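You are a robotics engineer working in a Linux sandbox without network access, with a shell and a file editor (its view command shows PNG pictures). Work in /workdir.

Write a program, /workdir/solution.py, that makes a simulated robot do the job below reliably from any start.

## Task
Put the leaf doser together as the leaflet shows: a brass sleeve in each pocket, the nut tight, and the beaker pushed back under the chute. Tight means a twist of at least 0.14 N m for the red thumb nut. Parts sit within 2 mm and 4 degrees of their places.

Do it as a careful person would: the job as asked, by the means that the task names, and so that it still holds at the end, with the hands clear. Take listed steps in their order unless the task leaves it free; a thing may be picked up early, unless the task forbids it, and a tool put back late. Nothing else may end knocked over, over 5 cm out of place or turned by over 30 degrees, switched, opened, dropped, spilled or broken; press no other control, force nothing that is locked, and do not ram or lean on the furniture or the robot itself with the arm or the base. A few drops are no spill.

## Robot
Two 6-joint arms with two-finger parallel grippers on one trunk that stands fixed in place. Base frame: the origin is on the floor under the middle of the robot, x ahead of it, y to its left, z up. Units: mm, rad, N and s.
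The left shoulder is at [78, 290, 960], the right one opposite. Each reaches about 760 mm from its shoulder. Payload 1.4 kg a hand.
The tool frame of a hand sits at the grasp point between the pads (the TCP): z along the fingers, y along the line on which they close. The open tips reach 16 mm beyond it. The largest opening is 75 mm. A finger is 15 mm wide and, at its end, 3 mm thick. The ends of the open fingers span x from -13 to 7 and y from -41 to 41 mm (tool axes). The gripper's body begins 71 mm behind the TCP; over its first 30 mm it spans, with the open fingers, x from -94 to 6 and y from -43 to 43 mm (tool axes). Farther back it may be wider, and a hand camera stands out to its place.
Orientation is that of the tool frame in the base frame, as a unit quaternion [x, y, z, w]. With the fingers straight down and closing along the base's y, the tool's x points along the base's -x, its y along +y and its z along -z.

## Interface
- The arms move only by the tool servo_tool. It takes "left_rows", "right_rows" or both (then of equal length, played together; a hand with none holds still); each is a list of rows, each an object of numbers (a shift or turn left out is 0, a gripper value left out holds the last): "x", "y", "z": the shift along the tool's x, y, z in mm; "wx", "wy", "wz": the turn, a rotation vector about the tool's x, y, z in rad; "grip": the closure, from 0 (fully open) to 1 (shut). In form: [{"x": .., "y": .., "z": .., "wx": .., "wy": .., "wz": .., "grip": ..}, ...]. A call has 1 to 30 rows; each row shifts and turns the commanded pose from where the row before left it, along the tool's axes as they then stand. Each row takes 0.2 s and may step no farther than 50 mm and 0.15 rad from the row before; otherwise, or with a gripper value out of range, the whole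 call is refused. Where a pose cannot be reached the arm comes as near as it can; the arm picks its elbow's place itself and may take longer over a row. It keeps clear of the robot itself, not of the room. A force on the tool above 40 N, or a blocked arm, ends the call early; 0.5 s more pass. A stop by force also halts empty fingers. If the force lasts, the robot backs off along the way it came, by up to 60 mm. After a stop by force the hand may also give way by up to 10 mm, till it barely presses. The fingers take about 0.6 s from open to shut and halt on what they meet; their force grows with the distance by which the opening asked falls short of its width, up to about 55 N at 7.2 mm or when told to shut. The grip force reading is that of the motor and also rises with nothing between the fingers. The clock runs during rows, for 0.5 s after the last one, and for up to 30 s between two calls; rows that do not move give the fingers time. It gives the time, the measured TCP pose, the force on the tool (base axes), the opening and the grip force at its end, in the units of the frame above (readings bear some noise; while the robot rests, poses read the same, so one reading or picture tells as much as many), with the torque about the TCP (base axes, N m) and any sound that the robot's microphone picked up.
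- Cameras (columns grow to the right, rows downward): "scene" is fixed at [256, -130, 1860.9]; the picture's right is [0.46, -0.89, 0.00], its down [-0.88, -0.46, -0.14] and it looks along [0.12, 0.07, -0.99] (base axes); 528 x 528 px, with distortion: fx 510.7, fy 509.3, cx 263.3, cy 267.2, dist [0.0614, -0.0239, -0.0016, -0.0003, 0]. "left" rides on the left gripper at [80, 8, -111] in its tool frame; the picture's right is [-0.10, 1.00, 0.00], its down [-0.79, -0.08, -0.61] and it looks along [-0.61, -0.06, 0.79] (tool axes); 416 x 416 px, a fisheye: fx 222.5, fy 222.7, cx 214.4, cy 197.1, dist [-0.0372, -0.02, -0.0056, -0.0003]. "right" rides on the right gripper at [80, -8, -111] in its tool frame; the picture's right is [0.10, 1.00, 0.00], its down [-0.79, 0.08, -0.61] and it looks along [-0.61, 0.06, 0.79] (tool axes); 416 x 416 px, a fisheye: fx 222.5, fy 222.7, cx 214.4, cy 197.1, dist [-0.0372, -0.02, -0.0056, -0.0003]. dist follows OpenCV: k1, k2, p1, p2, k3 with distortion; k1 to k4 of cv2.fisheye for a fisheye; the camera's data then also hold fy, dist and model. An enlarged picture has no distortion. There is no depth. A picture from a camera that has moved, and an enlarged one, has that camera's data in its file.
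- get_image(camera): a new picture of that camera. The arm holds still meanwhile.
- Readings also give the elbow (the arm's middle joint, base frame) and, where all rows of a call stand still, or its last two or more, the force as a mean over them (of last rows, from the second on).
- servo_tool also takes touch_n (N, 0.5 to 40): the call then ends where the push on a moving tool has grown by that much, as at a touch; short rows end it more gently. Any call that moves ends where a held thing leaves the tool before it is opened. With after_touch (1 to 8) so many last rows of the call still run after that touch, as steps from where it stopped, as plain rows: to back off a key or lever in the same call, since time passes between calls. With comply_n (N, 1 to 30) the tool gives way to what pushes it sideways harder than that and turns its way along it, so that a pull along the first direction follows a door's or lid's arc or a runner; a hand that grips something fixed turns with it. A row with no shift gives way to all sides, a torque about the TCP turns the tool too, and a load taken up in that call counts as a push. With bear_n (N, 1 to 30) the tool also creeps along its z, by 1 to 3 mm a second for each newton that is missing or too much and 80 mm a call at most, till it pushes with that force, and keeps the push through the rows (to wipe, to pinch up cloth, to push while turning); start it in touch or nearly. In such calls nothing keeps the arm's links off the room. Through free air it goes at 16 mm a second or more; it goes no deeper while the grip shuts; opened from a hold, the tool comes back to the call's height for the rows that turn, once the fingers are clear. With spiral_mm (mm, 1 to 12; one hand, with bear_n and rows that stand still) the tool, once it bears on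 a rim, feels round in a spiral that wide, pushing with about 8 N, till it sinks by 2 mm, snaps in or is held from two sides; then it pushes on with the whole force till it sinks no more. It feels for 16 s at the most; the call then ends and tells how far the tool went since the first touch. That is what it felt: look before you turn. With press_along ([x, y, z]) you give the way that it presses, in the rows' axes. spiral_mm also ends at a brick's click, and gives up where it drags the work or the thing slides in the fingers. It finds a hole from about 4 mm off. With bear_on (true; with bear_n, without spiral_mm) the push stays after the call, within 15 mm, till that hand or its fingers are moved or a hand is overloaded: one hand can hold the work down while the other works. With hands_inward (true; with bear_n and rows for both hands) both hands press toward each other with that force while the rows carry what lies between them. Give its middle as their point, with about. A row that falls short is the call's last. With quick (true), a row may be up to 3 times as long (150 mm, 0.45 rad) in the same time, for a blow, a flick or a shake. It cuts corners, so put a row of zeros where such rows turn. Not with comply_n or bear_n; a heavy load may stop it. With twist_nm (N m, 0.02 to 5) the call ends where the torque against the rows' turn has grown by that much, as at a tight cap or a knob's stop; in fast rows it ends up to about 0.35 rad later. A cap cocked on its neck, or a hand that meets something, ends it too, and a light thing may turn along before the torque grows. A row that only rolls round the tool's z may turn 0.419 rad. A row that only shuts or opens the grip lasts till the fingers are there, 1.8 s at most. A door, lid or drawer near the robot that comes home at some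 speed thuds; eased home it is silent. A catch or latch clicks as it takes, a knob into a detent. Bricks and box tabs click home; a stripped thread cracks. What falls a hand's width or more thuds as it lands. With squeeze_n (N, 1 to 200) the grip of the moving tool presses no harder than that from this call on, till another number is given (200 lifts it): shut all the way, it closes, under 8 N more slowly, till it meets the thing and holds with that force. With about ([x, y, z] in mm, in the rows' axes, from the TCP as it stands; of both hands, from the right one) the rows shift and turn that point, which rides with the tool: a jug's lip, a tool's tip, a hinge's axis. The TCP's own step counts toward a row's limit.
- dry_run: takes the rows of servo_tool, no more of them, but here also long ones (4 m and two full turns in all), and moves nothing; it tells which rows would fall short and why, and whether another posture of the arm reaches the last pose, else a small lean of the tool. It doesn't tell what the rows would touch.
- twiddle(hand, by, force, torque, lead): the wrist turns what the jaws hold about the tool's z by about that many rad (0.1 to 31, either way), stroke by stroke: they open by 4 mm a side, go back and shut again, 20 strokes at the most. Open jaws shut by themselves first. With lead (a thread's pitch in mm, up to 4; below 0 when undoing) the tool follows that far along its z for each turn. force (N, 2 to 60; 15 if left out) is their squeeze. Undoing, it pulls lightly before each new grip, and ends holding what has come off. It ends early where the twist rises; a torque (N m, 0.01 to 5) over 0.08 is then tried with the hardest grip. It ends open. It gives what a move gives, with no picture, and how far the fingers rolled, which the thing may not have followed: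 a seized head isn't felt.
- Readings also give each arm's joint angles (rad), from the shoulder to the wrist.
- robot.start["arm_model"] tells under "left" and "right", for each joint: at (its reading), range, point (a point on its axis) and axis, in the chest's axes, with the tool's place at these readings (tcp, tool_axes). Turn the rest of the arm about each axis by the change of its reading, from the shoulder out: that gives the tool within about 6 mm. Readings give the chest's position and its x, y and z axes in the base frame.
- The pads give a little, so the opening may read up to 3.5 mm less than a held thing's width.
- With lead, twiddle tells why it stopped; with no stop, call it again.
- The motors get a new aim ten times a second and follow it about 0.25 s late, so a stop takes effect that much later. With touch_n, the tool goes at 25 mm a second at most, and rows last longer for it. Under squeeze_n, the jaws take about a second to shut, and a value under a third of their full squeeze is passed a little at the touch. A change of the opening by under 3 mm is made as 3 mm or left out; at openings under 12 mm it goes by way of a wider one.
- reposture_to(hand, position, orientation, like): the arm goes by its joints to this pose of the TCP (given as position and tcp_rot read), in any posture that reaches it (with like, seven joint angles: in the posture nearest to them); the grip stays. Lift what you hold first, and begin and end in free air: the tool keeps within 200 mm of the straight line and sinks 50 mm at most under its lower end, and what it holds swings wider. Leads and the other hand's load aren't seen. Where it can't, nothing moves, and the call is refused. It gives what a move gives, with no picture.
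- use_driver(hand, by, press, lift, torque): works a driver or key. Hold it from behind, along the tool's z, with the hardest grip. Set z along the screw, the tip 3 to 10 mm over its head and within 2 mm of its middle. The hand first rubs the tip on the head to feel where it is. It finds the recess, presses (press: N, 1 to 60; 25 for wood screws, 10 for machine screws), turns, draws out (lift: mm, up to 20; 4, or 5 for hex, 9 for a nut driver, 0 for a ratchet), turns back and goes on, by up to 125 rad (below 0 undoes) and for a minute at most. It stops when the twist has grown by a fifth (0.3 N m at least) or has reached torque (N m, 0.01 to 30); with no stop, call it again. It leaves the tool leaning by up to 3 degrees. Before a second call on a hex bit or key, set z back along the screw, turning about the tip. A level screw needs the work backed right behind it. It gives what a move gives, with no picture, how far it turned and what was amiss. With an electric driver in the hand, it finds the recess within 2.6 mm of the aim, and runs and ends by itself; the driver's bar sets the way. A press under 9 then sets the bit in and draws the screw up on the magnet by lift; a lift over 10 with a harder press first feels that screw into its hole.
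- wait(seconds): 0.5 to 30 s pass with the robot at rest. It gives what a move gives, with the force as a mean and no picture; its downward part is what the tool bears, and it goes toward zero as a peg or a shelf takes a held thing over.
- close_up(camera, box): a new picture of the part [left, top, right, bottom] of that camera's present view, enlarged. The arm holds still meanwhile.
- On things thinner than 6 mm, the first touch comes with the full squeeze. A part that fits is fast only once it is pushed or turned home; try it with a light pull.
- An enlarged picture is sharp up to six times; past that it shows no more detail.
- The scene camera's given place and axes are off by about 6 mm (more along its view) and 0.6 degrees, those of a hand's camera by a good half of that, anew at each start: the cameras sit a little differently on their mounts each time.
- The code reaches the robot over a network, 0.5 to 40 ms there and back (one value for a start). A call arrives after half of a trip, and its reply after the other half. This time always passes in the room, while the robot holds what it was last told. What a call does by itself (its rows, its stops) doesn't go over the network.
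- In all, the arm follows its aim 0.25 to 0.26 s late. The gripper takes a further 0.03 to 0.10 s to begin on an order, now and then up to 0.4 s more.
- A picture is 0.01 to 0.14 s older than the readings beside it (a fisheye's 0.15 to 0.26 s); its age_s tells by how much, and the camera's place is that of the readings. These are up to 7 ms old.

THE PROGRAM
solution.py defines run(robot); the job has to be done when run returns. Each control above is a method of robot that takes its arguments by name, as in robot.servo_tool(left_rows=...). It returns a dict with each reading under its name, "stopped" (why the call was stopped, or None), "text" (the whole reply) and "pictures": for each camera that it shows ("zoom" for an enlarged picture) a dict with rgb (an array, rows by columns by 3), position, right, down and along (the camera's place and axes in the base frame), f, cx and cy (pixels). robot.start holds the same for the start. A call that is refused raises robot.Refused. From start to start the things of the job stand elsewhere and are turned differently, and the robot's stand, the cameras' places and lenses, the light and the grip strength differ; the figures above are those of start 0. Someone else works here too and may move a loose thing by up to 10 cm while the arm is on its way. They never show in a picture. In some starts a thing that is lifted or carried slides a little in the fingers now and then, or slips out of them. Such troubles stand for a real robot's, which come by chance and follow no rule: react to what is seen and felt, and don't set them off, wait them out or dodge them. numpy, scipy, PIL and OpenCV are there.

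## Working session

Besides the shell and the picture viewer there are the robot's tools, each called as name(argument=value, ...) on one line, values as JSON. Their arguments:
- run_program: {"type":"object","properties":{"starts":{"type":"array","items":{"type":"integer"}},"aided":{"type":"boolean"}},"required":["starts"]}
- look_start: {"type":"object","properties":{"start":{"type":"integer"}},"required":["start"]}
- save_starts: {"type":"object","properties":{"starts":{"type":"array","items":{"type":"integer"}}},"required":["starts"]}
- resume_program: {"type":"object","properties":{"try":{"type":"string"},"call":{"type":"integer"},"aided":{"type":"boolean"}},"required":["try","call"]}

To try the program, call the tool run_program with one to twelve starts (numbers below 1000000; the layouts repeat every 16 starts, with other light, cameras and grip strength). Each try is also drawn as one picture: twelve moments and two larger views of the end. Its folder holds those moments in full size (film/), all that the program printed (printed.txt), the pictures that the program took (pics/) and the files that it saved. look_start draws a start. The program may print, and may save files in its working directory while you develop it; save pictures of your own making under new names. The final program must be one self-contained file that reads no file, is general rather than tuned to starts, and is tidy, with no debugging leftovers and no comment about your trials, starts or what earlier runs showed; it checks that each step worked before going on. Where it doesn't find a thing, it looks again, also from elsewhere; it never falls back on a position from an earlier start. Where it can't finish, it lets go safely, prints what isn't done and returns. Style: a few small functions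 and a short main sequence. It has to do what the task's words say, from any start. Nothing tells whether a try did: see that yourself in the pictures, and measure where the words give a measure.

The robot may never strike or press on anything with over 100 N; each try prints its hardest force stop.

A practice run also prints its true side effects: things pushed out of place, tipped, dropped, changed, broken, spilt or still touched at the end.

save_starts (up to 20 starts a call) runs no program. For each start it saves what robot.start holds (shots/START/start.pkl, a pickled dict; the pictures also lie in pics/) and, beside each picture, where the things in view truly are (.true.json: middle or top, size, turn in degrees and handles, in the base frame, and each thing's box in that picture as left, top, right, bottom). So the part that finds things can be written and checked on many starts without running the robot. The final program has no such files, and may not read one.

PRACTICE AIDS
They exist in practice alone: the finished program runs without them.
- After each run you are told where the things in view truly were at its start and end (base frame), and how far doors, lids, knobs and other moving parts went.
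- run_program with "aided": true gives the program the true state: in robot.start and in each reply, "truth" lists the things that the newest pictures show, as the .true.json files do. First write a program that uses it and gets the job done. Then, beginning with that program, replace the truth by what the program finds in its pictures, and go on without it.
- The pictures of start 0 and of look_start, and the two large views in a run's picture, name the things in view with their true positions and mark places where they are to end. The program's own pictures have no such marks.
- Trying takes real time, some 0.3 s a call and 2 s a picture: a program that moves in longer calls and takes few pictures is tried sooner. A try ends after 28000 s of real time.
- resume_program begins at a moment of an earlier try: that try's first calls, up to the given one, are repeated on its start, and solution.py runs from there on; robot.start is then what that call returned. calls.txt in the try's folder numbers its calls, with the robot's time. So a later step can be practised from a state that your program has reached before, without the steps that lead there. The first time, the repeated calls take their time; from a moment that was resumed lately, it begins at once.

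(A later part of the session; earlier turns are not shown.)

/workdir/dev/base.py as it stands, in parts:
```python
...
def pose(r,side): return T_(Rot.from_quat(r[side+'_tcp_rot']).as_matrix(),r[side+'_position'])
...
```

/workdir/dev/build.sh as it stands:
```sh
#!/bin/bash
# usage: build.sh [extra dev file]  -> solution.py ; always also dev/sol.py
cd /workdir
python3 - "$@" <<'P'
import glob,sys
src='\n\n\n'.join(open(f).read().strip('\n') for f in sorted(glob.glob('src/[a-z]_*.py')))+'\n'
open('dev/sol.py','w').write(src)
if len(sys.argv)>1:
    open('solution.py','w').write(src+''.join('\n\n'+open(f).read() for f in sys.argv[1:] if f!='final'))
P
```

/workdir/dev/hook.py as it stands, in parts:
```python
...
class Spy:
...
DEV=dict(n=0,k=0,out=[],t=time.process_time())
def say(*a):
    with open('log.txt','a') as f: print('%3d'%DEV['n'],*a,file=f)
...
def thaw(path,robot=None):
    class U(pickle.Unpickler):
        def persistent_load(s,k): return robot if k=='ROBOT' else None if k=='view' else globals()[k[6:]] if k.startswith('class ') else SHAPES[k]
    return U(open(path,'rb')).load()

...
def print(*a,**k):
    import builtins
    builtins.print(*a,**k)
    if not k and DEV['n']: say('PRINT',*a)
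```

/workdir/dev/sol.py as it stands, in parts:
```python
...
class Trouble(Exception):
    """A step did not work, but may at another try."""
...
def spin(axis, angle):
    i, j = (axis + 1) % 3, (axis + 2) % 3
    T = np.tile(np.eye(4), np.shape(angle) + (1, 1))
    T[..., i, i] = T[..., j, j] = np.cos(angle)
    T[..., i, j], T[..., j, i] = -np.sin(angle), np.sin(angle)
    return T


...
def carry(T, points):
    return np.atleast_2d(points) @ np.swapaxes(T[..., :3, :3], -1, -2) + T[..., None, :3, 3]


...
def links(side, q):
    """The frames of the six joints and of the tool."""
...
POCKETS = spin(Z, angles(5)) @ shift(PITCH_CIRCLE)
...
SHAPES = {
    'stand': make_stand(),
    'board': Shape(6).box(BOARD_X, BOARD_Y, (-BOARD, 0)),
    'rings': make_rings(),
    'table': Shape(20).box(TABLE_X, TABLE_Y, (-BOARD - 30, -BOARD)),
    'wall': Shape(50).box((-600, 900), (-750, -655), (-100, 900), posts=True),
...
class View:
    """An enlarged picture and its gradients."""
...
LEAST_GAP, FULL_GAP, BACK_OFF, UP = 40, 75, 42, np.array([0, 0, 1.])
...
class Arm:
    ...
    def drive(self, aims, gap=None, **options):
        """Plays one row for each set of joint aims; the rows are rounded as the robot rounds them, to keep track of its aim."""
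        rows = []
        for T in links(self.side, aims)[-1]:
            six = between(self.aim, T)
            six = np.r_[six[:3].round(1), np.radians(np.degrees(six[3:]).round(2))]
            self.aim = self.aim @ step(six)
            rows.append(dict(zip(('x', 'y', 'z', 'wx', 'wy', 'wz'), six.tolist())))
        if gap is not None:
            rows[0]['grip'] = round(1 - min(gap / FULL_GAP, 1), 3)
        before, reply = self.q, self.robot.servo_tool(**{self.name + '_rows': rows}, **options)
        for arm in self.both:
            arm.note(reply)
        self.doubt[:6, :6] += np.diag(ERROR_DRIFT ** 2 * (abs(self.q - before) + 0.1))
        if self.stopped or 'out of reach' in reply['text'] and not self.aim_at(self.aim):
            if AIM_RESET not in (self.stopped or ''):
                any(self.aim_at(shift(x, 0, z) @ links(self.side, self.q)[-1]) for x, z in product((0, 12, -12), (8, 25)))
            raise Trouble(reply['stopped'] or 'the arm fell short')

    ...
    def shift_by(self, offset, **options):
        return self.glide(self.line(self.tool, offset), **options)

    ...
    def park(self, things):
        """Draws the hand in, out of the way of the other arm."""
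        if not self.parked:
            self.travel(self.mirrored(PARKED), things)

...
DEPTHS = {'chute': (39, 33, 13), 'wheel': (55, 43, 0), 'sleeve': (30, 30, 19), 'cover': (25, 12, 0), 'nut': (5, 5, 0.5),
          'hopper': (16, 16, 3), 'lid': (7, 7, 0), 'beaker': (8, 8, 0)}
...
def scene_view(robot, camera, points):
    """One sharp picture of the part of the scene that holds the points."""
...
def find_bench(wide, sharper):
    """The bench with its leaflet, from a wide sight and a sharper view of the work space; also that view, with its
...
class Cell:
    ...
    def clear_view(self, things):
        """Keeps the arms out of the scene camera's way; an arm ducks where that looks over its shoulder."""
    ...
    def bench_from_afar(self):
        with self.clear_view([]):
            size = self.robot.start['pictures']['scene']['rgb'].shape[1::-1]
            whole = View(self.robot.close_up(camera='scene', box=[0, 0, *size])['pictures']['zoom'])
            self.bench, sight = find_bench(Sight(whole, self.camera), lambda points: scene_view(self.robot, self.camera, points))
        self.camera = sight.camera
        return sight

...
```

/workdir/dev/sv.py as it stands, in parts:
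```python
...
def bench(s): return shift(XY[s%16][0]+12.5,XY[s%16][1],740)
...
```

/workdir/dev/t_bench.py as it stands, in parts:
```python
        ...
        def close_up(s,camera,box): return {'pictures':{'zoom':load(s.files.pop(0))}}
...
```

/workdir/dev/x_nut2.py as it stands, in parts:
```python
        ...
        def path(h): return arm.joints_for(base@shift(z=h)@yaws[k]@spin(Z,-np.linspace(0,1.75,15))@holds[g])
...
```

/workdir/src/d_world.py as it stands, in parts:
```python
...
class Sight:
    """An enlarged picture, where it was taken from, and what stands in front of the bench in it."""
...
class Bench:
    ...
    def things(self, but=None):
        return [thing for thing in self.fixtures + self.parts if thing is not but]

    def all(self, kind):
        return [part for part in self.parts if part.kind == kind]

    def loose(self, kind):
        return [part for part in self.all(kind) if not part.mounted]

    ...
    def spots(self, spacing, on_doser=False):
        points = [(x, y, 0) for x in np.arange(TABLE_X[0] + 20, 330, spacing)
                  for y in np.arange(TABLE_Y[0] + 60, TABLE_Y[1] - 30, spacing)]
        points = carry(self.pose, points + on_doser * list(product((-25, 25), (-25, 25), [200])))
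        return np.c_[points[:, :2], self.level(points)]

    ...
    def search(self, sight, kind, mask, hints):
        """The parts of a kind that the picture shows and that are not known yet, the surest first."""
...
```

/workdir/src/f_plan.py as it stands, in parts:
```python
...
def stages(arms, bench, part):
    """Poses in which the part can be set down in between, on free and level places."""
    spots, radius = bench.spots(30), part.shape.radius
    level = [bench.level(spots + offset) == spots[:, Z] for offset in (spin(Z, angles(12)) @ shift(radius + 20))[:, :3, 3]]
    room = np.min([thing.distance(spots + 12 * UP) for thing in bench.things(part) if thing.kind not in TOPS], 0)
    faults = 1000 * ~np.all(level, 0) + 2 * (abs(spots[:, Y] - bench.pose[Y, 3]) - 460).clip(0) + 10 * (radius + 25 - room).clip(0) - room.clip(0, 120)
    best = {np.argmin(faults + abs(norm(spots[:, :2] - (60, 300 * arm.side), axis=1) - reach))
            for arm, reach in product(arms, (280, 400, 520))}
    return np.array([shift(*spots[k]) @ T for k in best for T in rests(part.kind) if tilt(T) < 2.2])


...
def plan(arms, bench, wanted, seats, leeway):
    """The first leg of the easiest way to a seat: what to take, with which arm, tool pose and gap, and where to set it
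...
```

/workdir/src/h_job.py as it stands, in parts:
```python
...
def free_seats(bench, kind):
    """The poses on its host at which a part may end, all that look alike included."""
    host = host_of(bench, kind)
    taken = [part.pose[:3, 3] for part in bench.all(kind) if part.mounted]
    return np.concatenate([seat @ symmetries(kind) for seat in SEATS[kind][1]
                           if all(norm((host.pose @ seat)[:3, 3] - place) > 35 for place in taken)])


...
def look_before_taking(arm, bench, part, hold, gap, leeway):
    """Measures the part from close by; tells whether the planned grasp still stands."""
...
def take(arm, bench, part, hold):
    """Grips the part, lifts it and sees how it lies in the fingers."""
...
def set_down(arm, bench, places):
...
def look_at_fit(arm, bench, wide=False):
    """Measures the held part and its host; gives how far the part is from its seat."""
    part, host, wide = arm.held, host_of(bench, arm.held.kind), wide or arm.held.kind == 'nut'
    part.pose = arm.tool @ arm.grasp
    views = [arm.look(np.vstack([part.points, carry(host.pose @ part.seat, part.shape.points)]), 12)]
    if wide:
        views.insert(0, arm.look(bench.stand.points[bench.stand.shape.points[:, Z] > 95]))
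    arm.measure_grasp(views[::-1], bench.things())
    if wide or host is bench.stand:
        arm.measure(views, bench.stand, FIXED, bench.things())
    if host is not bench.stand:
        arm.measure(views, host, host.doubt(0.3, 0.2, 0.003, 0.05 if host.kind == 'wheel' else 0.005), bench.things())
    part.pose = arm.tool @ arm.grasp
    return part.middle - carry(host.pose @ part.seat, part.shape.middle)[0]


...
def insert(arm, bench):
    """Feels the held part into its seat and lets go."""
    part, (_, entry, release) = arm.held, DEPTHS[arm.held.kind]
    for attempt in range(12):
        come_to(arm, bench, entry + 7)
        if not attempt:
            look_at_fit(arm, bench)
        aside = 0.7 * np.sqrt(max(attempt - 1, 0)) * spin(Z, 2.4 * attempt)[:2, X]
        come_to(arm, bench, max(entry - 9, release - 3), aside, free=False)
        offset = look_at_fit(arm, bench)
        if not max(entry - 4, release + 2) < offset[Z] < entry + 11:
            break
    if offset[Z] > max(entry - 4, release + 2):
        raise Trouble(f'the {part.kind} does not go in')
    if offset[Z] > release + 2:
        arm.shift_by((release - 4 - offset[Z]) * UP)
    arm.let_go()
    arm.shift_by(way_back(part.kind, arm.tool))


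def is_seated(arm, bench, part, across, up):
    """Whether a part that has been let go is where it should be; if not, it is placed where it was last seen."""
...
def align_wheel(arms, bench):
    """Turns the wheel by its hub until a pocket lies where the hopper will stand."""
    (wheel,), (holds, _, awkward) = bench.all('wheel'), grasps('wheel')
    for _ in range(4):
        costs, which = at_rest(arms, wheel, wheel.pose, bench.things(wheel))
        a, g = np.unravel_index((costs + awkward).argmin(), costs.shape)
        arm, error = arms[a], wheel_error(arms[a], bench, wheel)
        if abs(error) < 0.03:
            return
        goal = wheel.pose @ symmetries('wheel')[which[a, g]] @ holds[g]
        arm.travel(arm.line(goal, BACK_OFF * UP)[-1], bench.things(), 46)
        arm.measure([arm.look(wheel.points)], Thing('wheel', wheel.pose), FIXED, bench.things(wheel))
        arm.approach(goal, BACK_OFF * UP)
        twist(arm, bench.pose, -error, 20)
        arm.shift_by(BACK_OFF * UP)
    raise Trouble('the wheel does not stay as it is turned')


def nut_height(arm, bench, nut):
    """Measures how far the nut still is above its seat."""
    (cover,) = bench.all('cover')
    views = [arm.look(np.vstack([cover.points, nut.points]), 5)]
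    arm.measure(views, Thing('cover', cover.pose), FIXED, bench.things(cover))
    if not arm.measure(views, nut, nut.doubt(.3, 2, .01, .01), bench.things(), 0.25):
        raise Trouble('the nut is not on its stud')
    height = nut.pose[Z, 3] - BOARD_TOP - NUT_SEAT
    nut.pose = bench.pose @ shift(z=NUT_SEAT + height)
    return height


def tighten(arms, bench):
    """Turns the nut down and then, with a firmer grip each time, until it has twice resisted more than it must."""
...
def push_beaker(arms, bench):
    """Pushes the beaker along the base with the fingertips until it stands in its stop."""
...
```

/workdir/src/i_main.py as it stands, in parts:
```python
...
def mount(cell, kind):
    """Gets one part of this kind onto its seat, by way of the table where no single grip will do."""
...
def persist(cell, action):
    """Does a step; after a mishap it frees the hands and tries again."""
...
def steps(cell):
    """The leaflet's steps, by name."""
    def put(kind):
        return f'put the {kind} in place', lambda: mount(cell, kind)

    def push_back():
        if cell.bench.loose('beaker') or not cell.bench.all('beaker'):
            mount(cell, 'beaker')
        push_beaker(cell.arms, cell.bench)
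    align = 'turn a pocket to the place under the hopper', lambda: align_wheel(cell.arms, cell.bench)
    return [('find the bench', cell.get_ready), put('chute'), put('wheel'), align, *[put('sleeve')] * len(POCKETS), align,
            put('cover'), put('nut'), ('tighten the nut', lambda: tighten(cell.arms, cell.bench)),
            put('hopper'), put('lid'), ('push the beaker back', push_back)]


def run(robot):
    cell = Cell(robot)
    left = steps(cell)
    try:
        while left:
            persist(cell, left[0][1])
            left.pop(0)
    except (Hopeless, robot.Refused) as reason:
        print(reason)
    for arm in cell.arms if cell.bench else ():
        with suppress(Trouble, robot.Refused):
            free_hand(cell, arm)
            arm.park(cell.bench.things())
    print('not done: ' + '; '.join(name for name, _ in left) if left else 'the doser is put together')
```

```bash
cd /workdir; export OMP_NUM_THREADS=1; cat > dev/t_stack4.py <<'E'
__name__='x'; exec(open('/workdir/dev/t_bias.py').read())
import re
def flat(off,ray): return (off-ray*off[2]/ray[2])[:2]
TH={170:(0,0),186:(1,1),160:(0,-1),161:(0,1),162:(0,-1),163:(-1,1),164:(0,1),165:(0,2),166:(1,0),167:(0,1)}
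TL={170:(-1,0),186:(0,-1),160:(0,1),161:(0,1),162:(-1,-1),163:(0,0),164:(0,0),165:(-1,-1),166:(-1,0),167:(1,1)}
for s in TH:
    d='/workdir/runs/041_start%d'%s; L=open(d+'/log.txt').read()
    n1=int(re.search(r'(\d+) END hopper True',L)[1]); n2=int(re.search(r'(\d+) END lid True',L)[1]); sp=np.array(re.findall(r'SPINDLE \[(.*)\]',L)[-1].split(),float)[:2]
    def load(n,k): return pickle.load(open(sorted(glob.glob(d+'/fits/%03d_*_%s.pkl'%(n,k)))[-1],'rb'))
    h,p=load(n1,'cover'),load(n1,'hopper'); eye=inv(h['C'])[:3,3]; m=carry(inv(h['C'])@p['C'],SHAPES['hopper'].middle)[0]; o=m-SHAPES['hopper'].middle-(40,0,12)
    out='%d hopper true %s | raw %s flat %s'%(s,TH[s],(o-np.r_[sp,0]).round(1),(flat(o,m-eye)-sp).round(1))
    h,p=load(n2,'hopper'),load(n2,'lid'); R=(inv(h['mount'])@np.eye(4))
    cam=links(h['side'],h['q'])[-1]@h['mount']; a,b=carry(cam@h['C'],(0,0,107.9+14))[0],carry(cam@p['C'],SHAPES['lid'].middle)[0]
    print(out,'|| lid true',TL[s],'raw',(b-a).round(1),'flat',flat(b-a,b-cam[:3,3]).round(1))
E
python3 dev/t_stack4.py
```

```text
170 hopper true (0, 0) | raw [ 2.   0.5 -1.1] flat [-0.7 -0.5] || lid true (-1, 0) raw [-0.1  0.3  0.4] flat [2.2 1.3]
186 hopper true (1, 1) | raw [ 1.7  1.  -0.4] flat [0.5 0.5] || lid true (0, -1) raw [ 0.3 -0.2  0.5] flat [5.2 1.9]
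160 hopper true (0, -1) | raw [ 0.   0.9 -1. ] flat [-1.4 -0. ] || lid true (0, 1) raw [0.3 0.2 0.5] flat [1.  0.8]
161 hopper true (0, 1) | raw [ 1.1  0.9 -1.7] flat [-1.  -0.8] || lid true (0, 1) raw [-0.2  0.2  0.6] flat [1.  1.4]
162 hopper true (0, -1) | raw [-0.1  0.4 -0.7] flat [-1.1 -0.5] || lid true (-1, -1) raw [-0.  -0.4  0.6] flat [ 1.  -1.1]
163 hopper true (-1, 1) | raw [ 1.6  2.  -0.4] flat [0.6 1.4] || lid true (0, 0) raw [0.6 0.3 0.1] flat [1.  0.6]
164 hopper true (0, 1) | raw [ 0.4  1.5 -0.9] flat [-1.1  0.4] || lid true (0, 0) raw [0.4 0.8 0.2] flat [1.1 1.3]
165 hopper true (0, 2) | raw [ 0.7  2.2 -0.5] flat [-0.4  1.7] || lid true (-1, -1) raw [-0.1 -0.4 -0.5] flat [-1.6 -1. ]
166 hopper true (1, 0) | raw [ 1.   1.5 -0.8] flat [-0.2  0.6] || lid true (-1, 0) raw [-0.1  0.1  0.5] flat [1.  1.2]
167 hopper true (0, 1) | raw [ 0.6  1.9 -1. ] flat [-1.1  1.2] || lid true (1, 1) raw [0.3 0.  0.5] flat [1.4 0.8]
```

```bash
cd /workdir; python3 - <<'E'
import sys; sys.path.insert(0,'dev'); from ed import sub
sub('h','''    """Feels the held part into its seat and lets go."""
    part, (_, entry, release) = arm.held, DEPTHS[arm.held.kind]
''','''    """Feels the held part into its seat, anew if it has play there and comes down off the middle, and lets go."""
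    part, (_, entry, release), misses = arm.held, DEPTHS[arm.held.kind], 0
''')
sub('h',"np.sqrt(max(attempt - 1, 0)) * spin(Z, 2.4 * attempt)[:2, X]","np.sqrt(max(misses - 1, 0)) * spin(Z, 2.4 * misses)[:2, X]")
sub('h','''        if not max(entry - 4, release + 2) < offset[Z] < entry + 11:
            break
''','''        if max(entry - 4, release + 2) < offset[Z] < entry + 11:
            misses += 1
        elif offset[Z] > entry or part.kind not in ('hopper', 'lid') or norm(offset[:2]) < 0.55 + 0.15 * attempt:
            break
''')
sub('h',"    return part.middle - carry(host.pose @ part.seat, part.shape.middle)[0]","    return (part.pose - host.pose @ part.seat)[:3, 3]")
sub('i',"    except (Hopeless, robot.Refused) as reason:","    except Exception as reason:")
E
awk 'length>124{print FILENAME": "FNR": "length}' src/*.py; grep -n "def look_at_fit" -A16 src/h_job.py
```

```text
src/e_arm.py: 90: 128
src/f_plan.py: 96: 151
src/g_cell.py: 95: 129
86:def look_at_fit(arm, bench, wide=False):
87-    """Measures the held part and its host; gives how far the part is from its seat."""
88-    part, host, wide = arm.held, host_of(bench, arm.held.kind), wide or arm.held.kind == 'nut'
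89-    part.pose = arm.tool @ arm.grasp
90-    views = [arm.look(np.vstack([part.points, carry(host.pose @ part.seat, part.shape.points)]), 12)]
91-    if wide:
92-        views.insert(0, arm.look(bench.stand.points[bench.stand.shape.points[:, Z] > 95]))
93-    arm.measure_grasp(views[::-1], bench.things())
94-    if wide or host is bench.stand:
95-        arm.measure(views, bench.stand, FIXED, bench.things())
96-    if host is not bench.stand:
97-        arm.measure(views, host, host.doubt(0.3, 0.2, 0.003, 0.05 if host.kind == 'wheel' else 0.005), bench.things())
98-    part.pose = arm.tool @ arm.grasp
99-    return (part.pose - host.pose @ part.seat)[:3, 3]
100-
101-
102-def come_to(arm, bench, height, aside=(0, 0), free=True):
```

```bash
cd /workdir; python3 - <<'E'
import sys; sys.path.insert(0,'dev'); from ed import sub
sub('h','''0.25):
        raise Trouble('the nut is not on its stud')
''','''0.25):
        arm.shift_by(BACK_OFF * UP)
        nut.mounted = is_seated(arm, bench, nut, 7, 10)
        raise Trouble('the nut has been lost from sight')
''')
sub('i','''    def put(kind):
        return f'put the {kind} in place', lambda: mount(cell, kind)

    def push_back():
        if cell.bench.loose('beaker') or not cell.bench.all('beaker'):
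            mount(cell, 'beaker')
        push_beaker(cell.arms, cell.bench)
    align = 'turn a pocket to the place under the hopper', lambda: align_wheel(cell.arms, cell.bench)
    return [('find the bench', cell.get_ready), put('chute'), put('wheel'), align, *[put('sleeve')] * len(POCKETS), align,
            put('cover'), put('nut'), ('tighten the nut', lambda: tighten(cell.arms, cell.bench)),
            put('hopper'), put('lid'), ('push the beaker back', push_back)]''','''    def put(kind):
        return f'put the {kind} in place', lambda: mount(cell, kind)

    def work_on(kind, name, work):
        def action():
            if not any(part.mounted for part in cell.bench.all(kind)):
                mount(cell, kind)
            work(cell.arms, cell.bench)
        return name, action
    align = work_on('wheel', 'turn a pocket to the place under the hopper', align_wheel)
    return [('find the bench', cell.get_ready), put('chute'), put('wheel'), align, *[put('sleeve')] * len(POCKETS), align,
            put('cover'), put('nut'), work_on('nut', 'tighten the nut', tighten), put('hopper'), put('lid'),
            work_on('beaker', 'push the beaker back under the chute', push_beaker)]''')
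sub('f','''    faults = 1000 * ~np.all(level, 0) + 2 * (abs(spots[:, Y] - bench.pose[Y, 3]) - 460).clip(0) + 10 * (radius + 25 - room).clip(0) - room.clip(0, 120)
''','''    faults = 1000 * ~np.all(level, 0) + 2 * (abs(spots[:, Y] - bench.pose[Y, 3]) - 460).clip(0)
    faults += 10 * (radius + 25 - room).clip(0) - room.clip(0, 120)
''')
sub('e','''"""Plays one row for each set of joint aims; the rows are rounded as the robot rounds them, to keep track of its aim."""''','''"""Plays one row for each set of joint aims, rounded as the robot rounds them, to keep track of its aim."""''')
sub('g','''        with self.clear_view([]):
            size = self.robot.start['pictures']['scene']['rgb'].shape[1::-1]
            whole = View(self.robot.close_up(camera='scene', box=[0, 0, *size])['pictures']['zoom'])
            self.bench, sight = find_bench(Sight(whole, self.camera), lambda points: scene_view(self.robot, self.camera, points))
''','''        with self.clear_view([]):
            size = self.robot.start['pictures']['scene']['rgb'].shape[1::-1]
            wide = Sight(View(self.robot.close_up(camera='scene', box=[0, 0, *size])['pictures']['zoom']), self.camera)
            self.bench, sight = find_bench(wide, lambda points: scene_view(self.robot, self.camera, points))
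''')
E
cat > dev/x_lost.py <<'E'
def run(robot):
    robot=Spy(robot); cfg=eval(open('/workdir/dev/cfg.txt').read())
    DEV['n']=robot.n=cfg['call']; folder='/workdir/runs/'+cfg['run']
    robot.start=pickle.load(open(folder+'/start.pkl','rb')); cell,done=thaw(folder+'/state%d.pkl'%cfg['call'],robot)
    B=cell.bench; (nut,)=B.all('nut'); pose=nut.pose
    nut.mounted=False
    part,arm,hold,gap,stops=plan(cell.arms,B,nut,B.pose@free_seats(B,'nut'),0)
    look_before_taking(arm,B,nut,hold,gap,0); take(arm,B,nut,hold); set_down(arm,B,stages(cell.arms,B,nut))
    nut.pose,nut.mounted=pose,True; say('== nut taken away')
    for name,action in steps(cell)[done:]:
        say('=====',name); persist(cell,action)
    for arm in cell.arms: arm.park(B.things())
E
grep '=====' runs/041_start165/log.txt | tail -5
```

```text
242 ===== put the nut in place 11 196
264 ===== tighten the nut 12 207
440 ===== put the hopper in place 13 224
463 ===== put the lid in place 14 239
483 ===== push the beaker back 15 247
```

```bash
cd /workdir; echo "dict(run='041_start165',call=264)" > dev/cfg.txt; dev/build.sh dev/hook.py dev/x_lost.py; python3 -c "exec(open('dev/sol.py').read())"
```

```text
(no output)
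```

resume_program(try="041_start165", call=264)

```text
start 165: the program ran to its end; ended at 1567 s after 326 calls; force stops 0; side effects: none; picture: runs/042_start165/film.png
truly, at the start (base frame, mm): copper chute middle [490.0, 75.0, 759.0], turned -90.0 degrees; dosing wheel middle [600.0, 140.0, 761.0], turned -90.0 degrees; brass dosing sleeve middle [412.0, 76.0, 744.0], turned -93.0 degrees; brass dosing sleeve middle [461.0, 206.0, 755.0], turned 67.0 degrees; brass dosing sleeve middle [512.0, 248.0, 755.0], turned 111.0 degrees; brass dosing sleeve middle [571.0, 321.0, 745.0], turned 37.0 degrees; brass dosing sleeve middle [721.0, 270.0, 744.0], turned -84.0 degrees; wheel cover middle [597.0, -231.0, 754.0], turned -98.0 degrees; steel hopper middle [633.0, -399.0, 797.0], turned -5.0 degrees; hopper lid middle [478.0, -424.0, 753.0], turned 120.0 degrees; catch beaker middle [434.0, -286.0, 758.0], turned 27.0 degrees; red thumb nut middle [475.0, -185.0, 756.0], turned -90.0 degrees
truly, at the end (base frame, mm): copper chute middle [528.0, -59.0, 832.0], turned -79.0 degrees; dosing wheel middle [568.0, -59.0, 873.0], turned -164.0 degrees; brass dosing sleeve middle [579.0, -98.0, 867.0], turned -72.0 degrees; brass dosing sleeve middle [536.0, -35.0, 867.0], turned 55.0 degrees; brass dosing sleeve middle [534.0, -83.0, 867.0], turned 9.0 degrees; brass dosing sleeve middle [608.0, -61.0, 867.0], turned 112.0 degrees; wheel cover middle [579.0, -59.0, 896.0], turned -91.0 degrees; steel hopper middle [607.0, -60.0, 952.0], turned 37.0 degrees; hopper lid middle [606.0, -59.0, 1017.0], turned 169.0 degrees; catch beaker middle [528.0, -60.0, 775.0], turned 106.0 degrees; red thumb nut middle [567.0, -60.0, 911.0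], turned -75.0 degrees
the nut is not in its place
the nut has been lost from sight
```

```bash
cd /workdir; grep -v ' fit \|twist\|NUT' runs/042_start165/log.txt | cut -c1-130 | awk '/put the hopper/{f=1} /push the b/{f=0} f||!/ app /'
```

```text
264 plan nut right pitch 55 gap 52.4 stage 0 [] 2s
271 taken 28.8 [ 1.3  0.  -0.1  0.1  0.6 -0. ]
276 SET
276 == nut taken away
276 ===== tighten the nut
286 PRINT the nut is not in its place
286 END nut False
286 PRINT the nut has been lost from sight
289 update 0s nut [573. -47. 918.] tilt 0 az 0 ->  missing ['nut']
303 update 4s None -> nut [ 453. -505.  746.] tilt 0 az 64 0.55 missing []
322 update 2s nut [ 453. -505.  746.] tilt 0 az 64 -> nut [ 451. -509.  746.] tilt 0 az 122 0.59 missing []
322 plan nut right pitch 50 gap 52.4 stage 0 [] 1s
329 taken 28.6 [ 0.4 -0.   1.4 -0.2  0.3  0.6]
333 HIGH [-1.1 -0.8 13.3]
336 LOOK [-0.4  0.4 10.8]
339 LOOK [ 0.1 -0.   0.4]
342 END nut True
506 ===== put the hopper in place
508 update 10s hopper [ 639. -386.  798.] tilt 0 az -50 -> hopper [ 638. -387.  798.] tilt 1 az 20 0.46 missing []
508 plan hopper right pitch 60 gap 40 stage 0 [] 1s
511   app [-0.   0.4 -3.1] q [ 1.3  7.9 -7.1  9.1 -2.4  2.5] F [-3.0, 1.0, 1.1]
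512   app [-1.1  1.5 -3.8] q [ 2.4  4.8  3.4 -1.1 -0.1 -0. ] F [-3.1, 1.4, 0.2]
513   app [-2.   0.9 -1.5] q [ 2.4 -2.2  6.4  1.9 -5.1  2. ] F [-2.5, 1.1, 0.7]
514   app [-0.5 -0.7 -0.6] q [-1.6 -0.2  5.4 -8.1  1.9 -3. ] F [-3.5, 0.8, 0.7]
517 taken 3.1 [-1.2  1.1  0.6  0.9 -0.3 -1. ]
519   app [-1.2  0.7 -2.9] q [ 1.1  3.3 -1.4  8.5  2.6  0.2] F [4.2, 1.1, 0.5]
521 HIGH [ 0.6 -0.3 23. ]
522 SPINDLE [ 0.3 -1.1  0. ]
523   app [-1.   1.  -1.7] q [ 2.   3.  -3.8  8.8  0.3  2.3] F [3.2, 2.2, 0.7]
524 LOOK [-1.3  1.3 22.2]
525   app [ 0.2  1.1 -2.6] q [ 1.4  3.1  5.  -7.7  0.3  2.2] F [2.5, 1.9, -0.1]
526 LOOK [0.1 1.5 4.2]
527   app [-0.4  0.  -1.6] q [ 0.1 -0.8  6.3 -4.   1.1 -2.5] F [4.1, 0.6, -0.3]
528   app [ 0.4  1.  -0.4] q [ 0.1  4.  -6.2  3.7  3.1  3.5] F [3.6, 1.3, -0.8]
529 LOOK [1.1 2.1 7.5]
530   app [ 0.  -1.4  0.8] q [-2.  -0.2 -4.3  6.5 -0.9  1.5] F [3.6, 1.7, 0.5]
531   app [-0.5  1.3 -0.4] q [ 2.  -1.   3.6 -3.6  1.1  1.5] F [4.6, 1.1, -0.6]
532 LOOK [-0.2  1.4  6.1]
533   app [-0.3  0.6  1.4] q [ 2.2 -1.6 -1.  -0.1 -4.1  0.4] F [3.4, 1.1, -0.1]
534   app [ 0.1 -0.4  0.6] q [-1.8 -2.2  2.4 -2.9  3.9  0.4] F [3.3, 1.7, -0.1]
535 LOOK [0.3 0.9 7.4]
541 END hopper True
541 ===== put the lid in place
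543 update 1s lid [ 486. -417.  753.] tilt 16 az -90 -> lid [ 483. -414.  753.] tilt 15 az -85 0.54 missing []
543 plan lid right pitch 60 gap 40 stage 0 [] 1s
546   app [-1.6  0.6 -2.4] q [-0.9  4.   1.7  1.6  2.5  1.5] F [0.0, -0.1, 1.8]
547   app [-0.8  2.2 -1.5] q [3.1 1.3 1.  4.  2.5 3.5] F [-1.3, 0.9, 1.9]
548   app [ 1.1 -0.7 -0.1] q [-0.9  2.3 -6.   4.   0.5 -1.5] F [-2.0, -0.1, 1.1]
551 taken 16.6 [-1.5 -0.  -1.  -0.2  0.1  0.4]
553   app [-0.4 -0.5 -0.5] q [ 0.1  1.3 -3.6  7.2 -3.7  5.1] F [3.5, 1.1, 0.7]
555 HIGH [-1.2 -3.4 21.4]
556   app [-1.   0.4  2.8] q [ 1.2 -5.9  1.2  0.4  0.3  1.4] F [3.4, 0.8, 1.4]
557 LOOK [-1. -0. 16.]
558   app [-0.1  1.   2.1] q [ 1.9 -4.4  4.3 -8.1 -0.7 -2.4] F [3.6, 1.7, 1.0]
559 LOOK [-0.1  0.3  0.2]
562 END lid True
562 ===== push the beaker back under the chute
564 update 3s beaker [ 439. -274.  758.] tilt 25 az 178 -> beaker [ 433. -276.  757.] tilt 22 az 179 0.62 missing []
564 plan beaker right pitch 55 gap 65.0 stage 0 [] 1s
571 taken 40.9 [ 0.8 -0.1  1.   0.1  0.5 -0.2]
575 HIGH [ 1.6  0.1 19.3]
577 LOOK [-1.1 -0.6 13.1]
579 LOOK [ 0.7 -0.4 -0. ]
582 END beaker True
588 END beaker True
```

```bash
cd /workdir; python3 - <<'E'
import sys; sys.path.insert(0,'dev'); from ed import sub
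sub('h',"part, (_, entry, release), misses = arm.held, DEPTHS[arm.held.kind], 0","part, (_, entry, release), aside = arm.held, DEPTHS[arm.held.kind], np.zeros(2)")
sub('h',"        aside = 0.7 * np.sqrt(max(misses - 1, 0)) * spin(Z, 2.4 * misses)[:2, X]\n","")
sub('h','''            misses += 1
        elif offset[Z] > entry or part.kind not in ('hopper', 'lid') or norm(offset[:2]) < 0.55 + 0.15 * attempt:
            break
''','''            aside = 0.7 * np.sqrt(attempt) * spin(Z, 2.4 * attempt)[:2, X]
        elif part.kind in ('hopper', 'lid') and offset[Z] < entry and norm(offset[:2]) > 0.55 + 0.15 * attempt:
            aside = aside - 0.5 * offset[:2]
        else:
            break
''')
E
dev/build.sh final; python3 -m pyflakes solution.py 2>&1 | head; python3 - <<'E'
import re,ast
s=open('/workdir/solution.py').read(); t=ast.parse(s)
names=[n.name for n in ast.walk(t) if isinstance(n,(ast.FunctionDef,ast.ClassDef))]+[x.id for n in t.body if isinstance(n,ast.Assign) for tg in n.targets for x in ast.walk(tg) if isinstance(x,ast.Name)]
print('unused:',[n for n in set(names) if len(re.findall(r'\b'+n+r'\b',s))<2]); print(len(s.split('\n')),'lines; longest function',max((n.end_lineno-n.lineno,n.name) for n in ast.walk(t) if isinstance(n,ast.FunctionDef)))
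print([l for l in s.split('\n') if re.search(r'open\(|pickle|truth|/workdir',l)])
E
grep -n '#' solution.py | cut -c1-150; sed -n '/^def insert/,/^def is_seated/p;/^def free_hand/,$p' solution.py
```

```text
python3.13: No module named pyflakes
unused: []
1729 lines; longest function (27, 'push_beaker')
[]
29:# ---------------------------------------------------------------- geometry
80:# -------------------------------------------------------------- kinematics
130:# ------------------------------------------------------------------ shapes
276:# Measures of the doser, from the point where its spindle's axis meets the board.
376:# ------------------------------------------------------------------ vision
559:# ------------------------------------------------------------- the bench
561:# Hue (degrees), saturation and value of each part, once the board is balanced to BOARD_COLOUR.
573:# The two (r, z) corners on which a part lies when it has fallen over.
795:# ---------------------------------------------------------------- the arms
800:# How far the joints trail their aims when they turn down and up, and how much more for each N m of weight.
802:# The readings' errors: offset, give under weight and scale of each joint, then the shifts of shoulder and tool.
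1052:# ---------------------------------------------------------------- planning
1056:# Beyond this pitch the hand camera hangs too low to see the seat.
1059:# Where a part is held: x and y of the spot, the height of the fingers' lowest point, the width, the pitches (degrees).
1072:# A fallen part may also be pinched by its two ends, this far from its axis.
1074:# How far above its seat a part is clear of the doser, where the close fit begins, and where it is let go.
1193:# --------------------------------------------------------------- surveying
1348:# ----------------------------------------------------------------- the job
1351:# What each part goes onto, and where it then sits on that.
def insert(arm, bench):
    """Feels the held part into its seat, anew if it has play there and comes down off the middle, and lets go."""
    part, (_, entry, release), aside = arm.held, DEPTHS[arm.held.kind], np.zeros(2)
    for attempt in range(12):
        come_to(arm, bench, entry + 7)
        if not attempt:
            look_at_fit(arm, bench)
        come_to(arm, bench, max(entry - 9, release - 3), aside, free=False)
        offset = look_at_fit(arm, bench)
        if max(entry - 4, release + 2) < offset[Z] < entry + 11:
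            aside = 0.7 * np.sqrt(attempt) * spin(Z, 2.4 * attempt)[:2, X]
        elif part.kind in ('hopper', 'lid') and offset[Z] < entry and norm(offset[:2]) > 0.55 + 0.15 * attempt:
            aside = aside - 0.5 * offset[:2]
        else:
            break
    if offset[Z] > max(entry - 4, release + 2):
        raise Trouble(f'the {part.kind} does not go in')
    if offset[Z] > release + 2:
        arm.shift_by((release - 4 - offset[Z]) * UP)
    arm.let_go()
    arm.shift_by(way_back(part.kind, arm.tool))


def is_seated(arm, bench, part, across, up):
def free_hand(cell, arm):
    """Backs off after a mishap and puts down what is still between the fingers."""
    with suppress(Trouble):
        if not arm.parked:
            arm.shift_by(30 * UP)
    if arm.held and arm.gap > 1.5:
        set_down(arm, cell.bench, stages(cell.arms, cell.bench, arm.held))
    elif arm.held:
        middle = carry(arm.tool, PAD)
        arm.held.pose = shift(*middle[0, :2], cell.bench.level(middle)[0])
        arm.let_go()


def mount(cell, kind):
    """Gets one part of this kind onto its seat, by way of the table where no single grip will do."""
    bench, wanted = cell.bench, None
    for _ in range(8):
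        host, leeway = host_of(bench, kind), min(0.6 * cell.mishaps, 3)
        wanted = wanted if wanted and wanted.seen else cell.find(kind)
        part, arm, hold, gap, stops = plan(cell.arms, bench, wanted, host.pose @ free_seats(bench, kind), leeway)
        if not look_before_taking(arm, bench, part, hold, gap, leeway):
            continue
        take(arm, bench, part, hold)
        if stops:
            set_down(arm, bench, stops)
            wanted = None
            continue
        try:
            carry_over(arm, bench)
            insert(arm, bench)
        except Trouble as trouble:
            if part.seat is None or arm.held and arm.gap > 1.5:
                raise
            print(trouble)
            free_hand(cell, arm)
        part.pose = host.pose @ part.seat
        part.mounted = is_seated(arm, bench, part, 7, 2.5)
        if part.mounted:
            return
        cell.mishaps += 1
    raise Trouble(f'the {kind} does not get to its place')


def persist(cell, action):
    """Does a step; after a mishap it frees the hands and tries again."""
    cell.mishaps = 0
    while cell.mishaps < 10:
        try:
            for arm in cell.arms if cell.mishaps else ():
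                free_hand(cell, arm)
            if cell.bench and cell.mishaps in (4, 7):
                cell.survey()
            return action()
        except Trouble as trouble:
            print(trouble)
            cell.mishaps += 1
    raise Hopeless('that went wrong too often')


def steps(cell):
    """The leaflet's steps, by name."""
    def put(kind):
        return f'put the {kind} in place', lambda: mount(cell, kind)

    def work_on(kind, name, work):
        def action():
            if not any(part.mounted for part in cell.bench.all(kind)):
                mount(cell, kind)
            work(cell.arms, cell.bench)
        return name, action
    align = work_on('wheel', 'turn a pocket to the place under the hopper', align_wheel)
    return [('find the bench', cell.get_ready), put('chute'), put('wheel'), align, *[put('sleeve')] * len(POCKETS), align,
            put('cover'), put('nut'), work_on('nut', 'tighten the nut', tighten), put('hopper'), put('lid'),
            work_on('beaker', 'push the beaker back under the chute', push_beaker)]


def run(robot):
    cell = Cell(robot)
    left = steps(cell)
    try:
        while left:
            persist(cell, left[0][1])
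            left.pop(0)
    except Exception as reason:
        print(reason)
    for arm in cell.arms if cell.bench else ():
        with suppress(Trouble, robot.Refused):
            free_hand(cell, arm)
            arm.park(cell.bench.things())
    print('not done: ' + '; '.join(name for name, _ in left) if left else 'the doser is put together')
```

```bash
cd /workdir; cp solution.py dev/final_043.py; rm -rf dev/src_043; cp -r src dev/src_043
```

```text
(no output)
```

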